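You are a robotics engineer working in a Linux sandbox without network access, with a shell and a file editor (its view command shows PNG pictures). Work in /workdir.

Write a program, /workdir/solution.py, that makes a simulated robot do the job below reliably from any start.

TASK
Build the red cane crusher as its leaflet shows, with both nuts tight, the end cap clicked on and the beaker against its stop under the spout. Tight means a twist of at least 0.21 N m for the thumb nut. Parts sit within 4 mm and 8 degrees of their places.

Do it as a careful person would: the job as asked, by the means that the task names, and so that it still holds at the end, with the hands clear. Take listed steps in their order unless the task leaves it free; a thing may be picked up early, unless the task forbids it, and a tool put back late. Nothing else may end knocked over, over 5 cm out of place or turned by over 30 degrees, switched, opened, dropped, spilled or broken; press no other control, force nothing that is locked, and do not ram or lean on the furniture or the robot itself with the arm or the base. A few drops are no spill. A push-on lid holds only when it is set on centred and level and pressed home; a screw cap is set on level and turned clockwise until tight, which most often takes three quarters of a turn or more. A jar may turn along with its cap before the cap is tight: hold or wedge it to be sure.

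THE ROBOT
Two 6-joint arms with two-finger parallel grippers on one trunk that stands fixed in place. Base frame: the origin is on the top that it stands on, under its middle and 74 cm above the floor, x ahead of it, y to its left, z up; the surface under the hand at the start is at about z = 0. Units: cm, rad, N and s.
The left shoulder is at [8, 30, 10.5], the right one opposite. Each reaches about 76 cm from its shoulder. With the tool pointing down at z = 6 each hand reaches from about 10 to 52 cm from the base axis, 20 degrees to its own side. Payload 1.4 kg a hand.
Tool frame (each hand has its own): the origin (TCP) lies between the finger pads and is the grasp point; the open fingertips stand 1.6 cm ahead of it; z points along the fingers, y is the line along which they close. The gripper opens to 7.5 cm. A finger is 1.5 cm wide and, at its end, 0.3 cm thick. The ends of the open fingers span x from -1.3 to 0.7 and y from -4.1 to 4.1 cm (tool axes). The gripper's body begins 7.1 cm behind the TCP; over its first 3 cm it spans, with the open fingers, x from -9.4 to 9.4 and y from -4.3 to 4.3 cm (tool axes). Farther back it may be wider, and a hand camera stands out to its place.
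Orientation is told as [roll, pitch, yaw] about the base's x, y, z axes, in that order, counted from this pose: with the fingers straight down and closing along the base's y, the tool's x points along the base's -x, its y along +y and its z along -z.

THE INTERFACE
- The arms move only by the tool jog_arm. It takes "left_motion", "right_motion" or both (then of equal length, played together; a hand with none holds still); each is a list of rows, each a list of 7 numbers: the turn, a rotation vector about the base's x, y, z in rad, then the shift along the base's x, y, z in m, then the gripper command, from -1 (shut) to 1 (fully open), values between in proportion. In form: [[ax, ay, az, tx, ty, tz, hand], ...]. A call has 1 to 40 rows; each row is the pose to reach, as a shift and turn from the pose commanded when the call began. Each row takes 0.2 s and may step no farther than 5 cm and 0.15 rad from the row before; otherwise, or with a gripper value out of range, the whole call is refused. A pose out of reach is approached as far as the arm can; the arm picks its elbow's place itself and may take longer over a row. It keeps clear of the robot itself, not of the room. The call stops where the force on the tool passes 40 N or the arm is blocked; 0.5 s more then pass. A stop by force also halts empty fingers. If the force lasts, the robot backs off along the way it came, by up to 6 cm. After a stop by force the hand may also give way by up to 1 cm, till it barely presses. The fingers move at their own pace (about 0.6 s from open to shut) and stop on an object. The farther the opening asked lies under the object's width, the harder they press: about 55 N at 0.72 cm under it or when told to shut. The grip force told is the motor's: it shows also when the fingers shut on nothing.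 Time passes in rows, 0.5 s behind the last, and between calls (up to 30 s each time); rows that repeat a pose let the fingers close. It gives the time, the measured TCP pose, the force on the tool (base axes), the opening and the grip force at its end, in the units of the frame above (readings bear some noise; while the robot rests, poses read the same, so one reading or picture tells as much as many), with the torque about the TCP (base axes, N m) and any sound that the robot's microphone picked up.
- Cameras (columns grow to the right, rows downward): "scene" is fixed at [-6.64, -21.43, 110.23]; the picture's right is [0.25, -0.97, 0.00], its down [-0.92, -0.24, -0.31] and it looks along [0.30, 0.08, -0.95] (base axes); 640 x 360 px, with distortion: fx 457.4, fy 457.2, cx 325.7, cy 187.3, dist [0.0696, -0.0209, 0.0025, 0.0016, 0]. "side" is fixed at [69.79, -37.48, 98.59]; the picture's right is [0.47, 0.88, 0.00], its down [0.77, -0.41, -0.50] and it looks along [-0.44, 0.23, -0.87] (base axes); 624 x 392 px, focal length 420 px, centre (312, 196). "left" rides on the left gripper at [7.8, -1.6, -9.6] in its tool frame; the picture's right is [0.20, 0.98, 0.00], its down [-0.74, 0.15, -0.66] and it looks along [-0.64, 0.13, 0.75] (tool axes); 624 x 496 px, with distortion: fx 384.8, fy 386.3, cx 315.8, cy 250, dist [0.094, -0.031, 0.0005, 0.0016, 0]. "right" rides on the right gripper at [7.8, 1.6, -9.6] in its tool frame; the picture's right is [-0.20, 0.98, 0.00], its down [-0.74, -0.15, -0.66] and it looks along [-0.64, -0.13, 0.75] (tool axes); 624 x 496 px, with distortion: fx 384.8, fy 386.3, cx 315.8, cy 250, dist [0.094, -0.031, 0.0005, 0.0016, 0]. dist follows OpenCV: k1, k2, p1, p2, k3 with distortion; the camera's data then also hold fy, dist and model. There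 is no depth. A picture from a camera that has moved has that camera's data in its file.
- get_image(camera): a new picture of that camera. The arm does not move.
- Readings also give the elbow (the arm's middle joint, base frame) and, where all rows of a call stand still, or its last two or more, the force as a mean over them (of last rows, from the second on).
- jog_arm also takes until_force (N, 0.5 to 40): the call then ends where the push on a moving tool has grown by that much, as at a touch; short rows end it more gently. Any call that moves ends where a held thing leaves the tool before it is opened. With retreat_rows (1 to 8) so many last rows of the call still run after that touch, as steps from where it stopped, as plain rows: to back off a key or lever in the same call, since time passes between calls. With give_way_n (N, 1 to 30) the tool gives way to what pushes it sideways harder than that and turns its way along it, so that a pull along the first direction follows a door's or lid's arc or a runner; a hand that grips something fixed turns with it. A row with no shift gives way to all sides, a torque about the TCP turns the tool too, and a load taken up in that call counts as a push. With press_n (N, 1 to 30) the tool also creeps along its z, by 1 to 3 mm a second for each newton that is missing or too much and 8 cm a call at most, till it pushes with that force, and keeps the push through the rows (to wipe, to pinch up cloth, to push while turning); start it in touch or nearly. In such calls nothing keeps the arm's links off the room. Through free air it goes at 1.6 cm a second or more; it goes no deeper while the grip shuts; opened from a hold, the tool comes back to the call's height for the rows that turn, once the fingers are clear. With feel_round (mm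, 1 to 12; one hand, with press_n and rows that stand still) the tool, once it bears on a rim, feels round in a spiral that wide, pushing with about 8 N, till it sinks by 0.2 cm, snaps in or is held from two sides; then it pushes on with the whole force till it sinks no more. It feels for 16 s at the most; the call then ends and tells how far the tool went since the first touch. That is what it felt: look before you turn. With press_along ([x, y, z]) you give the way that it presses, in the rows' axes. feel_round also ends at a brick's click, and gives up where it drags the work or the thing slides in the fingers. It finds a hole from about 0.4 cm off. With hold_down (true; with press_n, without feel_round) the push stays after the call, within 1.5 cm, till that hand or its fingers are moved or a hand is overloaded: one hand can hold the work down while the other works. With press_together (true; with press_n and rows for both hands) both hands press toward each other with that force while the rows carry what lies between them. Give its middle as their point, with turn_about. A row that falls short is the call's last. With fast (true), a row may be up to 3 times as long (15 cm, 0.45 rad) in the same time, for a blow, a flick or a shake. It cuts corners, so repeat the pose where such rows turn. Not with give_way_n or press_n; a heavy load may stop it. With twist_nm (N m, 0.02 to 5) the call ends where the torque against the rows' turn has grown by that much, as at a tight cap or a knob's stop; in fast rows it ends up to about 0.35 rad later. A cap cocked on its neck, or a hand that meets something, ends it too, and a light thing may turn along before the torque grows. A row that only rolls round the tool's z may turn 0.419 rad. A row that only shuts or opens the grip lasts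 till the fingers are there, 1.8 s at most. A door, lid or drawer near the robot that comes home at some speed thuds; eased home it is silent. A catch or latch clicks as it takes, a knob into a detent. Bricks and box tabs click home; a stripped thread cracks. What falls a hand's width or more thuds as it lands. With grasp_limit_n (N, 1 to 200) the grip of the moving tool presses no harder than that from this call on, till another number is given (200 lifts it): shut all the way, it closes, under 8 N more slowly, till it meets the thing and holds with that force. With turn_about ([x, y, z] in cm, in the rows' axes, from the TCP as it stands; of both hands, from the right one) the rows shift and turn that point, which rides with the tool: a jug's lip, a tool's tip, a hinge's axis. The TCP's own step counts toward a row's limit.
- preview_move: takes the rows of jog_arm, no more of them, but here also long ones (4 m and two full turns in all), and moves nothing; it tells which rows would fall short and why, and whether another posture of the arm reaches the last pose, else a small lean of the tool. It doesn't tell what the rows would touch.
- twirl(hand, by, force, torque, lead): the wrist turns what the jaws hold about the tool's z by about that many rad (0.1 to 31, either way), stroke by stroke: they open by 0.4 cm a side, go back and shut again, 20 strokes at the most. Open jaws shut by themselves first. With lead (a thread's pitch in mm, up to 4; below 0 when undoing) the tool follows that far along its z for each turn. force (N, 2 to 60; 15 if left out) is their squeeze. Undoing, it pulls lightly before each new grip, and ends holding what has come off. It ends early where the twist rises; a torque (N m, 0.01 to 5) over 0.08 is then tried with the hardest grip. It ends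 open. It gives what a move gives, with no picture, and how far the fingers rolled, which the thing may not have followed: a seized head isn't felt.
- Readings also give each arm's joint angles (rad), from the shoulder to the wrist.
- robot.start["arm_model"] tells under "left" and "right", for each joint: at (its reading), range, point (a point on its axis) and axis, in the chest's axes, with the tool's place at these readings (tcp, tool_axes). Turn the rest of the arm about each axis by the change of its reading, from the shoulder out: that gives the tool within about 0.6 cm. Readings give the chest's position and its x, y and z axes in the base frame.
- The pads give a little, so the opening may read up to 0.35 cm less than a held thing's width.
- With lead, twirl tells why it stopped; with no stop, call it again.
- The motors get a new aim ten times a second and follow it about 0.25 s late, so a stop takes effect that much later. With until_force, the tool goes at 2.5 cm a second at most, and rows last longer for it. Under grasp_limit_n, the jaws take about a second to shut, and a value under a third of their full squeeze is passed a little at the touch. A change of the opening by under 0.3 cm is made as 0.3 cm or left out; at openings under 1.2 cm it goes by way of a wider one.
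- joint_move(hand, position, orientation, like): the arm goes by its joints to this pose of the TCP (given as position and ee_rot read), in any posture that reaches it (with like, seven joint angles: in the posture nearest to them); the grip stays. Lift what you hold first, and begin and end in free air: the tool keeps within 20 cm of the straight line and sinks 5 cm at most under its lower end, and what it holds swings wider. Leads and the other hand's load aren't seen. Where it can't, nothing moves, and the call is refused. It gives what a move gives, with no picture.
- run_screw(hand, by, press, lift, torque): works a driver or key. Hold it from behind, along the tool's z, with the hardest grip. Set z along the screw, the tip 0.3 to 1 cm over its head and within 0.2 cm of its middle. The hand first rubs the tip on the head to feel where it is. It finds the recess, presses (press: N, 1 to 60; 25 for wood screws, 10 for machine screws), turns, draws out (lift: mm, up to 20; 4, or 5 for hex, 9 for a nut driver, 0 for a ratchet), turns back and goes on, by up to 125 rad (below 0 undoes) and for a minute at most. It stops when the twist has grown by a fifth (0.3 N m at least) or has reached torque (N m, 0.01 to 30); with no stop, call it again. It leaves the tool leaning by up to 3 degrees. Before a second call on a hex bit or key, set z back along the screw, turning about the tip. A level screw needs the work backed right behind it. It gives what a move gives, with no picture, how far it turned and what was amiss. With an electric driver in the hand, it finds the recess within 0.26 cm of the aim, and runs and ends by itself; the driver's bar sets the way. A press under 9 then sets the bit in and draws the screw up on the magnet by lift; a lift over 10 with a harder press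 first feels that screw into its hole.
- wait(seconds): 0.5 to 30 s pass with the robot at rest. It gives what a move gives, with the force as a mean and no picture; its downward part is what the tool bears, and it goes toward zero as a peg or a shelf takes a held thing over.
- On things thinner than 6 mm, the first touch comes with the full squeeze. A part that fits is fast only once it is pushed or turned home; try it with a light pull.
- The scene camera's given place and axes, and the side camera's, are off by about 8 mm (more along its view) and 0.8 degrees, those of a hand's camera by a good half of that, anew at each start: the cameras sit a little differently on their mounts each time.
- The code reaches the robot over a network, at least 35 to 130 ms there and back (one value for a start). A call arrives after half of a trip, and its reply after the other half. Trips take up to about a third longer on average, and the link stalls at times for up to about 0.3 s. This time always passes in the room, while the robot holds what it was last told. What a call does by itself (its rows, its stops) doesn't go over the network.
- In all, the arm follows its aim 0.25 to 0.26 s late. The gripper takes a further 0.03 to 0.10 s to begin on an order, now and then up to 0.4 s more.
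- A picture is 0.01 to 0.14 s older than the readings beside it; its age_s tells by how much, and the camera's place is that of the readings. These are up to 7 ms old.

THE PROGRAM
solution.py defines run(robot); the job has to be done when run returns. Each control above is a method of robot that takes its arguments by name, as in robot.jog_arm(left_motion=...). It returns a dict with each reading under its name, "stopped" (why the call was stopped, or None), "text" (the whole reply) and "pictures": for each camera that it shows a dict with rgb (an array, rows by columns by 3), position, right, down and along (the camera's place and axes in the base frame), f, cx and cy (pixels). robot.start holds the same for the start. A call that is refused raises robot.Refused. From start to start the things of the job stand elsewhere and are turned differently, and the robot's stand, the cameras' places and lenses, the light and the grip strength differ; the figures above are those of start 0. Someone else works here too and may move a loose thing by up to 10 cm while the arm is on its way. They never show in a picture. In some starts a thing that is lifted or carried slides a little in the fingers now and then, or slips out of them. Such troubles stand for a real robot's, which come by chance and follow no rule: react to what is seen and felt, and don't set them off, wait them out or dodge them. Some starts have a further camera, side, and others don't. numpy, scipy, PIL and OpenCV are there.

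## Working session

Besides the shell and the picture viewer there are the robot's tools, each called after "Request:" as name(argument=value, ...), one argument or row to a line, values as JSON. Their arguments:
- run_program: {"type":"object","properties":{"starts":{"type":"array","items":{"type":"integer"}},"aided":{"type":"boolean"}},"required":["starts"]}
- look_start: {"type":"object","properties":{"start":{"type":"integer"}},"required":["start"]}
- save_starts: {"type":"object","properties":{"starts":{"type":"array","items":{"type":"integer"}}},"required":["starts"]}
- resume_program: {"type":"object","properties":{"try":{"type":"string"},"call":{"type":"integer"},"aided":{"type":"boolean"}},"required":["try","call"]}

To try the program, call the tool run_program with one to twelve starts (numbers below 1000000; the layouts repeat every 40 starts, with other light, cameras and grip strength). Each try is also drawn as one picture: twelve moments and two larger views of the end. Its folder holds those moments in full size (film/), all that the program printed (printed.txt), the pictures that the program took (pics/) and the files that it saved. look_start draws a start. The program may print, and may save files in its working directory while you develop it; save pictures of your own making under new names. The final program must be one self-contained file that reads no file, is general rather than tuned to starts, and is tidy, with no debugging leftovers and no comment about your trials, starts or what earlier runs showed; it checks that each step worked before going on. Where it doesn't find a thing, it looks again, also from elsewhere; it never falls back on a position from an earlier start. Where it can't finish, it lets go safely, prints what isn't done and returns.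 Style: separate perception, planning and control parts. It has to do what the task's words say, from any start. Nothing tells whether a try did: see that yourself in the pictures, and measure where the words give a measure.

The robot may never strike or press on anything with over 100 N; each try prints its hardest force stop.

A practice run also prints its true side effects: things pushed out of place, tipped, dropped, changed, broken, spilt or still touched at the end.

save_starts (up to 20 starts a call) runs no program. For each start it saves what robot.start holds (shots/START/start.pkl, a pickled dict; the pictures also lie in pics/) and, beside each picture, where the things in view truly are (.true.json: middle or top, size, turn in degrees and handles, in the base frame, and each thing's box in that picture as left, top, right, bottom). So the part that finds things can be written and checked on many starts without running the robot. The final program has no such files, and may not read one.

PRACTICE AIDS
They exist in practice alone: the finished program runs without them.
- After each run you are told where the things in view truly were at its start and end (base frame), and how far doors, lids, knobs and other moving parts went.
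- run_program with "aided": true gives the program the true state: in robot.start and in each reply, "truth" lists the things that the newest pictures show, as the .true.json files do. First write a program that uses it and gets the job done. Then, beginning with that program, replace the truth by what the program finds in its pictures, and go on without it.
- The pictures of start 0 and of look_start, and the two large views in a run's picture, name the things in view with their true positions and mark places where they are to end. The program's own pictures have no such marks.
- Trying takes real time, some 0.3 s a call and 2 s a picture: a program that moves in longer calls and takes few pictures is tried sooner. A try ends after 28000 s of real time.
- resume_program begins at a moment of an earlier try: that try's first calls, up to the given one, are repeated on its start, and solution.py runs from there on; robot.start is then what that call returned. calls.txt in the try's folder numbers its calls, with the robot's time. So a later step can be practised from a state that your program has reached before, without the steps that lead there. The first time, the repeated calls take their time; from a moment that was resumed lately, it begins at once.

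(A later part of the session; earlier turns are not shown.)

View /workdir/tmp/a.png

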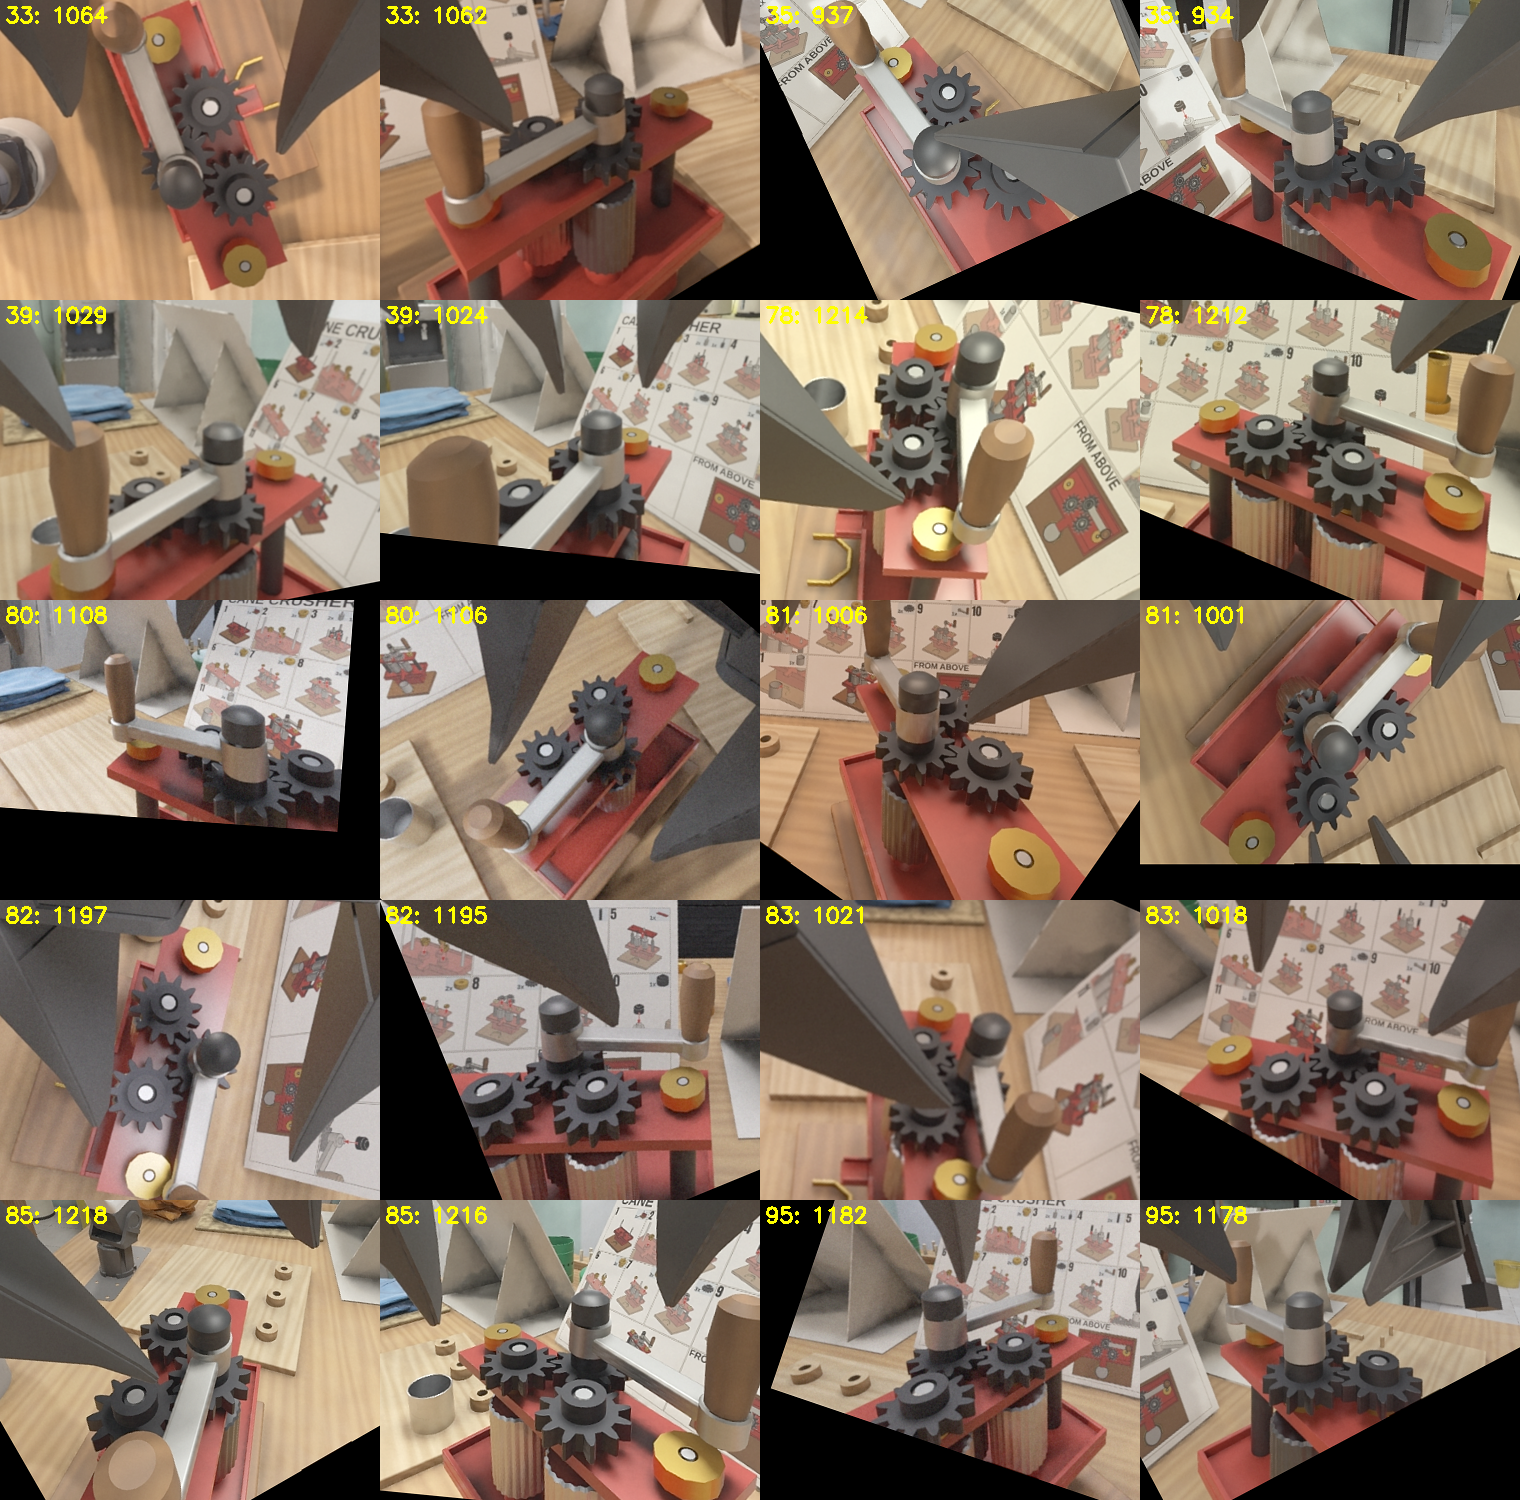

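```bash
cd /workdir; cat dev/final.py; python3 dev/final.py /workdir/solution.py; grep -n -i -E "log\(|snap\(|truth|pickle|open\(|trial|earlier run|layout|debug|TODO|print\(" solution.py; head -60 solution.py; grep -n "^# [A-Z]" solution.py
```

```text
"""builds the final file: the sources without the log and snap statements; reports unused names and long lines"""
import ast,glob,re,sys,collections
src=''.join(open(f).read() for f in sorted(glob.glob('/workdir/src/*.py')))
lines=src.split('\n');drop=set()
def is_log(n): return isinstance(n,ast.Expr) and isinstance(n.value,ast.Call) and getattr(n.value.func,'id','') in('log','snap')
for n in ast.walk(ast.parse(src)):
    if is_log(n): drop|=set(range(n.lineno,n.end_lineno+1))
    if isinstance(n,ast.FunctionDef) and n.name in('log','snap'): drop|=set(range(n.lineno,n.end_lineno+3))
out='\n'.join(l for k,l in enumerate(lines,1) if k not in drop).rstrip('\n')+'\n'
tree=ast.parse(out)
used=collections.Counter([n.id for n in ast.walk(tree) if isinstance(n,ast.Name) and isinstance(n.ctx,ast.Load)]+[n.attr for n in ast.walk(tree) if isinstance(n,ast.Attribute) and isinstance(n.ctx,ast.Load)])
for n in ast.walk(tree):
    if isinstance(n,(ast.FunctionDef,ast.ClassDef)) and not used[n.name] and not n.name.startswith('__') and n.name!='run': print('unused def',n.name)
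    if isinstance(n,(ast.Import,ast.ImportFrom)): [print('unused import',a.name) for a in n.names if not used[a.asname or a.name]]
    if isinstance(n,ast.Attribute) and isinstance(n.ctx,ast.Store) and not used[n.attr]: print('unused attr',n.attr)
    if isinstance(n,ast.FunctionDef):
        load={x.id for x in ast.walk(n) if isinstance(x,ast.Name) and isinstance(x.ctx,ast.Load)}
        for x in ast.walk(n):
            v=x.id if isinstance(x,ast.Name) and isinstance(x.ctx,ast.Store) else x.arg if isinstance(x,ast.arg) else None
            if v and v not in load and v not in('_','self'): print('unused local',n.name,v)
for n in tree.body+[m for c in tree.body if isinstance(c,ast.ClassDef) for m in c.body]:
    if isinstance(n,(ast.Assign,ast.AnnAssign)):
        for t in (n.targets if isinstance(n,ast.Assign) else [n.target]):
            [print('unused global',x.id) for x in ast.walk(t) if isinstance(x,ast.Name) and not used[x.id]]
for k,l in enumerate(out.split('\n'),1):
    if len(l)>120: print('long',k,len(l),l)
    if l!=l.rstrip(): print('trailing',k)
if re.search(r'\n{4,}',out): print('blank runs',[out[:m.start()].count('\n') for m in re.finditer(r'\n{4,}',out)])
open(sys.argv[1] if len(sys.argv)>1 else '/workdir/tmp/final.py','w').write(out);print(out.count('\n'),'lines')
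3438 lines
751:        return cv2.GaussianBlur(cv2.transform(cv2.log(self.rgb + np.float32(22)), mix), (0, 0), 0.8)
766:        return cv2.transform(cv2.log(cv2.GaussianBlur(self.rgb, (0, 0), 1.0) + np.float32(12)), mix)
1304:    def is_open(self, point, in_nook):
1525:            if scene.is_open(point, sign != "grey") and point[2] - scene.ground(point, point[2]) < 6.1:
1545:    return (part.kind in scene.missing() and inside[:, 2].min() > 0 and scene.is_open(part.middle(), True)
3433:        print(f"Stopped: {trouble}. Not done:", ", ".join(seat.kind.name for seat in SEATS[builder.done:]))
3436:            print("Not done: the crank is not seen to point as the leaflet shows.")
"""Builds the cane crusher with two arms. Units: cm, rad, N, s; poses are 4 x 4 matrices in the base frame."""
import contextlib
import functools
import itertools
from dataclasses import dataclass, field, replace

import cv2
import numpy as np
from scipy import ndimage, sparse
from scipy.linalg import block_diag
from scipy.sparse.csgraph import connected_components, dijkstra
from scipy.spatial.distance import cdist
from scipy.spatial.transform import Rotation

X, Y, Z = np.eye(3)
DEG = np.pi / 180
HANDS = ("left", "right")


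class Trouble(Exception):
    """A step did not work."""


class Missed(Trouble):
    """A part was not where a hand went for it."""


class Lost(Trouble):
    """A part was sought all over the table in vain."""


# A search or a fit that finds nothing to go by ends in one of the latter errors.
SETBACKS = (Trouble, ValueError, IndexError, cv2.error)


# ======================================================================================================================
# Geometry
# ======================================================================================================================

def norm(v, keep=False):
    length = np.sqrt(np.einsum("...i,...i", v, v))
    return length[..., None] if keep else length


def unit(v):
    v = np.asarray(v, float)
    return v / np.maximum(norm(v, True), 1e-12)


def dot(a, b):
    return np.einsum("...i,...i", a, b)


def wrap(angle, period=2 * np.pi):
    return (angle + period / 2) % period - period / 2


def skew(v):
    m = np.zeros(v.shape + (3,))
    m[..., 0, 1], m[..., 0, 2], m[..., 1, 2] = -v[..., 2], v[..., 1], -v[..., 0]
32:# A search or a fit that finds nothing to go by ends in one of the latter errors.
37:# Geometry
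208:# The robot's build
222:# The finger, level by level along the tool's z: z, x of its slanted side, thickness.
371:# The kit
653:# Perception: matching shapes with pictures
943:# Perception: calibrating the arms by the pictures of their cameras
1089:# Perception: finding things on the table
1572:# Perception: following the work
1735:# Planning
2371:# Control: moving the arms
3218:# Control: the job
```

```bash
cd /workdir; cp solution.py bak/final_v1.py
```

```text
(no output)
```

Request:
run_program(
  starts=[100,101,102,103,104,105,106,107,108,109],
)

```text
start 100: the program ran to its end; ended at 2173 s after 1030 calls; force stops 0; side effects: none; picture: runs/044_start100/film.png
truly, at the start (base frame, cm): crusher base middle [27.6, -2.9, 9.3], turned 88.0 degrees; juice beaker middle [32.5, 13.2, 3.3], turned 172.0 degrees; brass bush middle [43.4, 22.3, 2.1], turned 94.0 degrees; brass bush middle [25.7, 32.6, 2.1], turned 145.0 degrees; brass bush middle [35.1, 34.6, 2.1], turned -47.0 degrees; brass bush middle [40.3, 42.4, 2.1], turned 169.0 degrees; brass bush middle [20.3, 34.1, 2.1], turned 104.0 degrees; brass bush middle [17.1, 19.2, 2.1], turned -80.0 degrees; long roll middle [43.1, 13.8, 7.2], turned -114.0 degrees; short roll middle [31.7, 23.7, 6.9], turned 149.0 degrees; short roll middle [24.0, 18.2, 6.9], turned -96.0 degrees; spacer sleeve middle [33.4, -39.8, 5.4], turned -92.0 degrees; spacer sleeve middle [33.2, -45.6, 5.4], turned -92.0 degrees; top plate middle [41.1, -34.8, 2.6], turned -92.0 degrees; gear middle [28.3, -26.8, 2.2], turned -92.0 degrees; gear middle [27.1, -33.3, 2.2], turned -92.0 degrees
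truly, at the end (base frame, cm): crusher base middle [27.6, -2.9, 9.3], turned 88.0 degrees; juice beaker middle [33.2, -3.2, 4.2], turned 151.0 degrees; brass bush middle [26.2, 0.2, 9.1], turned 69.0 degrees; brass bush middle [25.9, -6.0, 9.1], turned 145.0 degrees; brass bush middle [26.2, 0.1, 16.9], turned -166.0 degrees; brass bush middle [25.9, -6.0, 16.9], turned 131.0 degrees; brass bush middle [22.8, -2.8, 16.9], turned 93.0 degrees; brass bush middle [22.8, -2.8, 9.1], turned -43.0 degrees; long roll middle [22.8, -2.8, 15.6], turned -164.0 degrees; short roll middle [25.9, -6.0, 14.1], turned 115.0 degrees; short roll middle [26.2, 0.1, 14.1], turned -132.0 degrees; spacer sleeve middle [24.1, -11.0, 12.1], turned 12.0 degrees; spacer sleeve middle [24.7, 5.4, 12.1], turned -70.0 degrees; top plate middle [24.4, -2.9, 16.7], turned 88.0 degrees; gear middle [22.8, -2.7, 18.8], turned -104.0 degrees; gear middle [26.1, 0.2, 18.8], turned -99.0 degrees

start 101: the program ran to its end; ended at 2383 s after 1146 calls; force stops 1, the hardest at 40 N; side effects: none; picture: runs/044_start101/film.png
truly, at the start (base frame, cm): crusher base middle [30.0, -7.0, 9.3], turned -90.0 degrees; juice beaker middle [42.1, 18.6, 3.6], turned -72.0 degrees; brass bush middle [18.8, 18.2, 2.1], turned 75.0 degrees; brass bush middle [41.0, 28.8, 2.1], turned -151.0 degrees; brass bush middle [18.7, 41.5, 0.9], turned -150.0 degrees; brass bush middle [13.3, 29.1, 0.9], turned -116.0 degrees; brass bush middle [17.9, 10.0, 2.1], turned 65.0 degrees; brass bush middle [49.1, 27.4, 1.0], turned 120.0 degrees; long roll middle [39.8, 9.7, 8.4], turned -70.0 degrees; short roll middle [31.0, 21.0, 6.9], turned -116.0 degrees; short roll middle [37.8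, 35.9, 6.9], turned -55.0 degrees; spacer sleeve middle [31.4, -46.3, 5.4], turned -100.0 degrees; spacer sleeve middle [30.4, -52.0, 5.4], turned -100.0 degrees; top plate middle [39.6, -42.4, 2.6], turned -100.0 degrees; gear middle [17.6, -24.1, 1.9], turned 131.0 degrees; gear middle [26.0, -39.0, 2.2], turned -100.0 degrees
truly, at the end (base frame, cm): crusher base middle [30.0, -7.0, 9.3], turned -90.0 degrees; juice beaker middle [24.3, -7.1, 4.2], turned -82.0 degrees; brass bush middle [31.6, -10.1, 9.1], turned 24.0 degrees; brass bush middle [31.5, -3.9, 9.1], turned -149.0 degrees; brass bush middle [34.8, -7.0, 16.9], turned 47.0 degrees; brass bush middle [31.5, -3.9, 16.9], turned -59.0 degrees; brass bush middle [34.8, -7.0, 9.1], turned 43.0 degrees; brass bush middle [31.6, -10.1, 16.9], turned -158.0 degrees; long roll middle [34.8, -7.0, 15.6], turned -70.0 degrees; short roll middle [31.6, -10.1, 14.1], turned -158.0 degrees; short roll middle [31.5, -3.9, 14.1], turned -54.0 degrees; spacer sleeve middle [33.2, 1.1, 12.1], turned -34.0 degrees; spacer sleeve middle [33.2, -15.2, 12.1], turned 6.0 degrees; top plate middle [33.2, -7.1, 16.7], turned -90.0 degrees; gear middle [31.5, -4.0, 18.8], turned 70.0 degrees; gear middle [34.8, -7.0, 18.8], turned 41.0 degrees

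start 102: the program ran to its end; ended at 1275 s after 559 calls; force stops 0; side effects: none; picture: runs/044_start102/film.png
truly, at the start (base frame, cm): crusher base middle [25.9, 28.5, 9.3], turned 82.0 degrees; juice beaker middle [23.4, 50.6, 3.6], turned -3.0 degrees; brass bush middle [17.6, 48.3, 2.1], turned 168.0 degrees; brass bush middle [21.1, 59.0, 2.1], turned 21.0 degrees; brass bush middle [8.3, 64.2, 0.9], turned -157.0 degrees; brass bush middle [29.1, 53.9, 2.1], turned 179.0 degrees; brass bush middle [22.0, 66.1, 2.1], turned 27.0 degrees; brass bush middle [21.6, 73.0, 2.1], turned -50.0 degrees; long roll middle [34.7, 58.9, 8.6], turned -95.0 degrees; short roll middle [31.5, 66.5, 6.9], turned -38.0 degrees; short roll middle [15.6, 57.6, 6.9], turned 98.0 degrees; spacer sleeve middle [28.5, -7.7, 5.4], turned -90.0 degrees; spacer sleeve middle [28.5, -13.5, 5.4], turned -90.0 degrees; top plate middle [36.0, -2.5, 2.6], turned -90.0 degrees; gear middle [22.0, 7.0, 2.2], turned -90.0 degrees; gear middle [22.0, -1.5, 2.2], turned -90.0 degrees
truly, at the end (base frame, cm): crusher base middle [25.9, 28.5, 9.3], turned 82.0 degrees; juice beaker middle [24.8, 55.9, 3.6], turned -5.0 degrees; brass bush middle [21.0, 29.2, 9.1], turned 177.0 degrees; brass bush middle [23.9, 25.7, 9.1], turned -83.0 degrees; brass bush middle [8.3, 64.2, 0.9], turned -157.0 degrees; brass bush middle [24.8, 31.8, 9.1], turned -132.0 degrees; brass bush middle [22.0, 66.1, 2.1], turned 27.0 degrees; brass bush middle [21.6, 73.0, 2.1], turned -50.0 degrees; long roll middle [21.0, 29.2, 15.6], turned -137.0 degrees; short roll middle [23.8, 25.7, 14.1], turned -139.0 degrees; short roll middle [24.8, 31.8, 14.1], turned 52.0 degrees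; spacer sleeve middle [23.9, 37.1, 12.2], turned -6.0 degrees; spacer sleeve middle [21.6, 20.9, 12.2], turned -18.0 degrees; top plate middle [36.0, -2.5, 2.6], turned -90.0 degrees; gear middle [22.0, 7.0, 2.2], turned -90.0 degrees; gear middle [22.0, -1.5, 2.2], turned -90.0 degrees
Stopped: no top plate is to be found. Not done: top plate, bush, bush, bush, thumb nut, thumb nut, gear, gear, gear, crank, end cap, beaker

start 103: the program ran to its end; ended at 2287 s after 1139 calls; force stops 0; side effects: none; picture: runs/044_start103/film.png
truly, at the start (base frame, cm): crusher base middle [27.1, 8.5, 9.3], turned 176.0 degrees; juice beaker middle [30.3, 30.7, 3.6], turned 118.0 degrees; brass bush middle [24.4, 47.4, 2.1], turned 15.0 degrees; brass bush middle [28.5, 20.4, 0.9], turned 145.0 degrees; brass bush middle [33.1, 42.9, 2.1], turned -19.0 degrees; brass bush middle [33.3, 51.6, 2.1], turned -124.0 degrees; brass bush middle [44.3, 48.2, 2.1], turned 97.0 degrees; brass bush middle [37.7, 23.2, 1.2], turned -178.0 degrees; long roll middle [7.1, 57.3, 2.2], turned -93.0 degrees; short roll middle [19.2, 23.6, 5.7], turned -7.0 degrees; short roll middle [48.5, 36.8, 2.1], turned -2.0 degrees; spacer sleeve middle [34.7, -24.7, 5.4], turned -90.0 degrees; spacer sleeve middle [34.7, -30.5, 5.4], turned -90.0 degrees; top plate middle [42.2, -19.5, 2.6], turned -90.0 degrees; gear middle [28.2, -10.0, 2.2], turned -90.0 degrees; gear middle [28.2, -18.5, 2.2], turned -90.0 degrees
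truly, at the end (base frame, cm): crusher base middle [27.1, 8.5, 9.3], turned 176.0 degrees; juice beaker middle [27.4, 14.1, 4.2], turned 70.0 degrees; brass bush middle [23.9, 7.1, 9.1], turned -90.0 degrees; brass bush middle [30.2, 6.7, 16.9], turned 164.0 degrees; brass bush middle [26.8, 3.7, 9.1], turned -94.0 degrees; brass bush middle [26.8, 3.8, 16.9], turned -163.0 degrees; brass bush middle [30.1, 6.7, 9.1], turned -175.0 degrees; brass bush middle [23.9, 7.1, 16.9], turned 178.0 degrees; long roll middle [26.8, 3.8, 15.6], turned 43.0 degrees; short roll middle [23.9, 7.1, 14.1], turned 31.0 degrees; short roll middle [30.1, 6.7, 14.1], turned -90.0 degrees; spacer sleeve middle [35.1, 4.8, 12.1], turned 8.0 degrees; spacer sleeve middle [18.7, 5.9, 12.1], turned 32.0 degrees; top plate middle [26.9, 5.3, 16.7], turned 176.0 degrees; gear middle [26.8, 3.8, 18.8], turned -116.0 degrees; gear middle [23.9, 7.1, 18.8], turned -88.0 degrees

start 104: the program ran to its end; ended at 3809 s after 1798 calls; force stops 0; side effects: none; picture: runs/044_start104/film.png
truly, at the start (base frame, cm): crusher base middle [22.4, -8.6, 9.3], turned -158.0 degrees; juice beaker middle [23.7, 9.9, 3.6], turned -59.0 degrees; brass bush middle [16.9, 32.7, 2.1], turned -57.0 degrees; brass bush middle [18.1, 17.7, 2.1], turned -152.0 degrees; brass bush middle [43.5, 36.0, 2.1], turned 94.0 degrees; brass bush middle [26.6, 31.7, 2.1], turned 36.0 degrees; brass bush middle [31.4, 20.6, 2.1], turned 27.0 degrees; brass bush middle [25.0, 20.5, 2.1], turned -24.0 degrees; long roll middle [46.6, 13.5, 2.1], turned 1.0 degrees; short roll middle [34.4, 32.2, 6.9], turned -52.0 degrees; short roll middle [33.9, 0.5, 2.1], turned 0.0 degrees; spacer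 sleeve middle [33.6, -45.1, 5.4], turned -93.0 degrees; spacer sleeve middle [33.3, -50.9, 5.4], turned -93.0 degrees; top plate middle [41.3, -40.2, 2.6], turned -93.0 degrees; gear middle [27.5, -28.4, 2.2], turned 143.0 degrees; gear middle [25.3, -39.2, 2.2], turned -78.0 degrees
truly, at the end (base frame, cm): crusher base middle [22.4, -8.6, 9.3], turned -158.0 degrees; juice beaker middle [20.4, -3.4, 4.2], turned -2.0 degrees; brass bush middle [20.2, -11.2, 16.9], turned -94.0 degrees; brass bush middle [24.2, -13.2, 9.1], turned -73.0 degrees; brass bush middle [24.2, -13.2, 16.9], turned 79.0 degrees; brass bush middle [25.9, -9.0, 9.1], turned 25.0 degrees; brass bush middle [26.0, -9.0, 16.9], turned 139.0 degrees; brass bush middle [20.2, -11.2, 9.1], turned -167.0 degrees; long roll middle [24.2, -13.2, 15.6], turned -34.0 degrees; short roll middle [20.1, -11.2, 14.1], turned -148.0 degrees; short roll middle [26.0, -9.0, 14.1], turned 101.0 degrees; spacer sleeve middle [16.0, -14.7, 12.1], turned 19.0 degrees; spacer sleeve middle [31.2, -8.5, 12.1], turned -22.0 degrees; top plate middle [23.7, -11.6, 16.7], turned -158.0 degrees; gear middle [24.2, -13.2, 18.8], turned 119.0 degrees; gear middle [20.1, -11.2, 18.8], turned 25.0 degrees

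start 105: the program ran to its end; ended at 2086 s after 1015 calls; force stops 0; side effects: none; picture: runs/044_start105/film.png
truly, at the start (base frame, cm): crusher base middle [23.1, 0.4, 9.3], turned 12.0 degrees; juice beaker middle [21.7, 24.7, 3.6], turned 36.0 degrees; brass bush middle [41.0, 18.5, 0.9], turned -102.0 degrees; brass bush middle [34.6, 35.9, 2.1], turned -160.0 degrees; brass bush middle [23.6, 43.4, 2.1], turned 179.0 degrees; brass bush middle [35.0, 44.3, 2.1], turned -74.0 degrees; brass bush middle [26.4, 51.7, 0.9], turned 123.0 degrees; brass bush middle [18.0, 51.8, 0.9], turned 110.0 degrees; long roll middle [31.5, 18.5, 7.2], turned 61.0 degrees; short roll middle [42.6, 30.5, 6.9], turned -75.0 degrees; short roll middle [22.3, 37.9, 6.9], turned -160.0 degrees; spacer sleeve middle [33.5, -33.5, 5.4], turned -95.0 degrees; spacer sleeve middle [33.0, -39.3, 5.4], turned -95.0 degrees; top plate middle [41.4, -28.9, 2.6], turned -95.0 degrees; gear middle [25.6, -16.1, 2.2], turned -67.0 degrees; gear middle [27.5, -26.8, 2.2], turned -95.0 degrees
truly, at the end (base frame, cm): crusher base middle [23.1, 0.4, 9.3], turned 11.0 degrees; juice beaker middle [24.3, -5.1, 4.2], turned 62.0 degrees; brass bush middle [22.1, 5.1, 9.1], turned -78.0 degrees; brass bush middle [25.8, 2.5, 9.1], turned 133.0 degrees; brass bush middle [22.2, 5.1, 16.9], turned -101.0 degrees; brass bush middle [19.7, 1.3, 16.9], turned -177.0 degrees; long roll middle [22.2, 5.1, 15.6], turned 36.0 degrees; short roll middle [25.8, 2.5, 14.1], turned -130.0 degrees; short roll middle [19.7, 1.3, 14.1], turned 107.0 degrees; spacer sleeve middle [14.4, 1.9, 12.1], turned 23.0 degrees; spacer sleeve middle [30.5, 5.1, 12.1], turned -18.0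 degrees; top plate middle [22.5, 3.5, 16.7], turned 11.0 degrees; gear middle [22.2, 5.1, 18.8], turned -98.0 degrees; gear middle [25.8, 2.5, 18.8], turned 43.0 degrees; gear middle [19.8, 1.3, 18.8], turned -163.0 degrees; crusher crank middle [26.7, 5.9, 22.9], turned 11.0 degrees

start 106: the program ran to its end; ended at 2054 s after 974 calls; force stops 0; side effects: none; picture: runs/044_start106/film.png
truly, at the start (base frame, cm): crusher base middle [30.0, -17.0, 9.3], turned -90.0 degrees; juice beaker middle [28.6, 1.2, 3.6], turned -140.0 degrees; brass bush middle [25.3, 11.2, 2.1], turned -112.0 degrees; brass bush middle [22.5, 16.2, 2.1], turned -103.0 degrees; brass bush middle [18.0, 14.5, 2.1], turned -52.0 degrees; brass bush middle [34.1, 12.9, 2.1], turned 144.0 degrees; brass bush middle [26.4, 25.6, 2.1], turned 75.0 degrees; brass bush middle [31.5, 20.2, 2.1], turned 111.0 degrees; long roll middle [16.4, -0.7, 7.2], turned -103.0 degrees; short roll middle [40.0, -0.7, 5.7], turned 16.0 degrees; short roll middle [40.1, 26.7, 6.9], turned 49.0 degrees; spacer sleeve middle [34.6, -53.1, 5.4], turned -92.0 degrees; spacer sleeve middle [34.3, -58.9, 5.4], turned -92.0 degrees; top plate middle [42.3, -48.2, 2.6], turned -92.0 degrees; gear middle [27.6, -34.1, 2.2], turned 180.0 degrees; gear middle [17.1, -54.7, 1.9], turned 76.0 degrees
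truly, at the end (base frame, cm): crusher base middle [30.0, -17.0, 9.3], turned -90.0 degrees; juice beaker middle [24.4, -17.1, 4.2], turned -143.0 degrees; brass bush middle [34.9, -17.0, 9.1], turned -179.0 degrees; brass bush middle [35.0, -17.1, 16.9], turned -180.0 degrees; brass bush middle [31.6, -13.9, 9.1], turned -121.0 degrees; brass bush middle [31.5, -20.1, 9.1], turned 97.0 degrees; brass bush middle [31.6, -14.0, 16.9], turned 31.0 degrees; brass bush middle [31.6, -20.1, 16.9], turned 72.0 degrees; long roll middle [35.0, -17.1, 15.6], turned -145.0 degrees; short roll middle [31.6, -20.1, 14.1], turned 25.0 degrees; short roll middle [31.6, -14.0, 14.1], turned 44.0 degrees; spacer sleeve middle [33.3, -8.8, 12.1], turned -16.0 degrees; spacer sleeve middle [33.2, -25.2, 12.1], turned -25.0 degrees; top plate middle [33.3, -17.1, 16.7], turned -90.0 degrees; gear middle [35.0, -17.1, 18.8], turned 149.0 degrees; gear middle [31.6, -14.0, 18.8], turned -132.0 degrees

start 107: the program ran to its end; ended at 2483 s after 1209 calls; force stops 1, the hardest at 44 N; side effects: wash tee was pushed out of place; picture: runs/044_start107/film.png
truly, at the start (base frame, cm): crusher base middle [26.8, -17.6, 9.3], turned -168.0 degrees; juice beaker middle [30.7, 2.1, 3.6], turned 108.0 degrees; brass bush middle [27.4, 16.1, 2.1], turned 130.0 degrees; brass bush middle [18.5, 12.8, 2.1], turned 36.0 degrees; brass bush middle [18.7, 8.2, 2.1], turned 164.0 degrees; brass bush middle [17.5, 26.4, 2.1], turned 119.0 degrees; brass bush middle [35.7, 16.8, 2.1], turned -81.0 degrees; brass bush middle [16.7, 17.9, 2.1], turned 3.0 degrees; long roll middle [17.5, -9.0, 2.3], turned 179.0 degrees; short roll middle [34.4, 22.4, 6.9],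 turned -158.0 degrees; short roll middle [38.9, 0.1, 6.9], turned 19.0 degrees; spacer sleeve middle [33.5, -53.6, 5.4], turned -90.0 degrees; spacer sleeve middle [33.5, -59.4, 5.4], turned -90.0 degrees; top plate middle [41.0, -48.4, 2.6], turned -90.0 degrees; gear middle [27.1, -38.8, 2.2], turned -90.0 degrees; gear middle [27.0, -60.5, 2.2], turned 133.0 degrees
truly, at the end (base frame, cm): crusher base middle [26.8, -17.6, 9.3], turned -168.0 degrees; juice beaker middle [25.6, -12.1, 4.2], turned 89.0 degrees; brass bush middle [30.0, -18.5, 9.1], turned 92.0 degrees; brass bush middle [24.1, -19.8, 9.1], turned 12.0 degrees; brass bush middle [27.8, -22.3, 9.1], turned 118.0 degrees; brass bush middle [30.1, -18.5, 16.9], turned 20.0 degrees; brass bush middle [27.6, -22.2, 16.9], turned -98.0 degrees; brass bush middle [24.0, -19.8, 16.9], turned -58.0 degrees; long roll middle [27.6, -22.2, 15.6], turned -175.0 degrees; short roll middle [24.0, -19.8, 14.1], turned -160.0 degrees; short roll middle [30.1, -18.5, 14.1], turned -169.0 degrees; spacer sleeve middle [35.5, -19.1, 12.1], turned -49.0 degrees; spacer sleeve middle [19.4, -22.4, 12.1], turned -30.0 degrees; top plate middle [27.3, -20.7, 16.7], turned -168.0 degrees; gear middle [27.5, -22.2, 18.8], turned -95.0 degrees; gear middle [23.9, -19.8, 18.8], turned -164.0 degrees

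start 108: the program ran to its end; ended at 2316 s after 1067 calls; force stops 0; side effects: none; picture: runs/044_start108/film.png
truly, at the start (base frame, cm): crusher base middle [27.1, 2.4, 9.3], turned 83.0 degrees; juice beaker middle [26.7, 21.7, 3.6], turned -9.0 degrees; brass bush middle [17.1, 36.8, 2.1], turned -98.0 degrees; brass bush middle [17.6, 45.6, 2.1], turned 156.0 degrees; brass bush middle [27.3, 31.6, 2.1], turned -102.0 degrees; brass bush middle [29.3, 47.2, 2.1], turned -148.0 degrees; brass bush middle [35.1, 51.6, 0.9], turned -37.0 degrees; brass bush middle [16.3, 31.7, 2.1], turned 49.0 degrees; long roll middle [42.1, 45.8, 8.4], turned 103.0 degrees; short roll middle [30.2, 38.0, 6.9], turned -178.0 degrees; short roll middle [34.9, 20.3, 6.9], turned 107.0 degrees; spacer sleeve middle [32.0, -32.2, 5.4], turned -86.0 degrees; spacer sleeve middle [32.5, -38.0, 5.4], turned -86.0 degrees; top plate middle [39.1, -26.5, 2.6], turned -86.0 degrees; gear middle [24.9, -19.3, 2.2], turned 16.0 degrees; gear middle [25.1, -26.5, 2.2], turned -86.0 degrees
truly, at the end (base frame, cm): crusher base middle [27.1, 2.4, 9.3], turned 83.0 degrees; juice beaker middle [32.7, 1.6, 4.2], turned -49.0 degrees; brass bush middle [25.1, -0.5, 9.1], turned -128.0 degrees; brass bush middle [22.3, 3.0, 9.1], turned -127.0 degrees; brass bush middle [25.9, 5.6, 16.9], turned 148.0 degrees; brass bush middle [25.1, -0.5, 16.9], turned 64.0 degrees; brass bush middle [25.9, 5.7, 9.1], turned 173.0 degrees; long roll middle [22.3, 3.1, 15.6], turned 153.0 degrees; short roll middle [25.1, -0.5, 14.1], turned 117.0 degrees; short roll middle [25.9, 5.6, 14.1], turned 63.0 degrees; spacer sleeve middle [22.9, -5.3, 12.1], turned 15.0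 degrees; spacer sleeve middle [25.0, 11.0, 12.1], turned -131.0 degrees; top plate middle [24.0, 2.8, 16.7], turned 83.0 degrees; gear middle [22.3, 3.2, 18.8], turned 81.0 degrees; gear middle [26.0, 5.7, 18.8], turned -115.0 degrees; gear middle [25.1, -0.6, 18.8], turned 39.0 degrees

start 109: the program ran to its end; ended at 3481 s after 1777 calls; force stops 0; side effects: none; picture: runs/044_start109/film.png
truly, at the start (base frame, cm): crusher base middle [26.1, -8.0, 9.3], turned -30.0 degrees; juice beaker middle [24.0, 11.8, 3.6], turned 135.0 degrees; brass bush middle [32.4, 13.9, 2.1], turned -103.0 degrees; brass bush middle [45.9, 32.1, 1.1], turned 97.0 degrees; brass bush middle [17.1, 24.2, 2.1], turned -54.0 degrees; brass bush middle [44.2, 16.2, 2.1], turned -13.0 degrees; brass bush middle [36.3, 8.5, 0.9], turned -93.0 degrees; brass bush middle [28.3, 25.7, 2.1], turned -121.0 degrees; long roll middle [24.0, 34.0, 8.4], turned 141.0 degrees; short roll middle [36.3, 37.3, 6.9], turned 172.0 degrees; short roll middle [35.7, 28.1, 6.9], turned -22.0 degrees; spacer sleeve middle [33.6, -44.6, 5.4], turned -90.0 degrees; spacer sleeve middle [33.6, -50.4, 5.4], turned -90.0 degrees; top plate middle [41.1, -39.5, 2.6], turned -90.0 degrees; gear middle [23.5, -27.7, 2.2], turned 0.0 degrees; gear middle [27.1, -38.4, 2.2], turned -90.0 degrees
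truly, at the end (base frame, cm): crusher base middle [26.1, -8.0, 9.3], turned -30.0 degrees; juice beaker middle [23.3, -12.9, 4.2], turned -113.0 degrees; brass bush middle [29.6, -8.2, 9.1], turned -84.0 degrees; brass bush middle [24.3, -5.2, 16.9], turned 69.0 degrees; brass bush middle [29.7, -8.2, 16.9], turned -166.0 degrees; brass bush middle [24.3, -5.1, 9.1], turned -53.0 degrees; brass bush middle [28.6, -3.9, 9.1], turned -70.0 degrees; brass bush middle [28.7, -3.9, 16.9], turned -97.0 degrees; long roll middle [28.7, -3.9, 15.6], turned 43.0 degrees; short roll middle [24.3, -5.2, 14.1], turned 89.0 degrees; short roll middle [29.7, -8.2, 14.1], turned -75.0 degrees; spacer sleeve middle [20.7, -1.1, 12.1], turned 24.0 degrees; spacer sleeve middle [34.8, -9.4, 12.1], turned 39.0 degrees; top plate middle [27.8, -5.3, 16.7], turned -30.0 degrees; gear middle [28.7, -3.9, 18.8], turned 91.0 degrees; gear middle [29.7, -8.3, 18.8], turned 70.0 degrees
```

```bash
cd /workdir
python3 dev/endview.py 044; head -12 runs/044_start107/calls.txt; grep -v -E "jog_arm$|get_image$" runs/044_start107/calls.txt runs/044_start101/calls.txt | head -20
```

```text
1 2.1 s jog_arm
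2 4.0 s jog_arm
3 7.6 s jog_arm
4 13.0 s jog_arm
5 13.0 s get_image
6 16.4 s jog_arm
7 16.4 s get_image
8 21.9 s jog_arm
9 21.9 s get_image
10 25.1 s jog_arm
11 25.1 s get_image
12 29.9 s jog_arm
```

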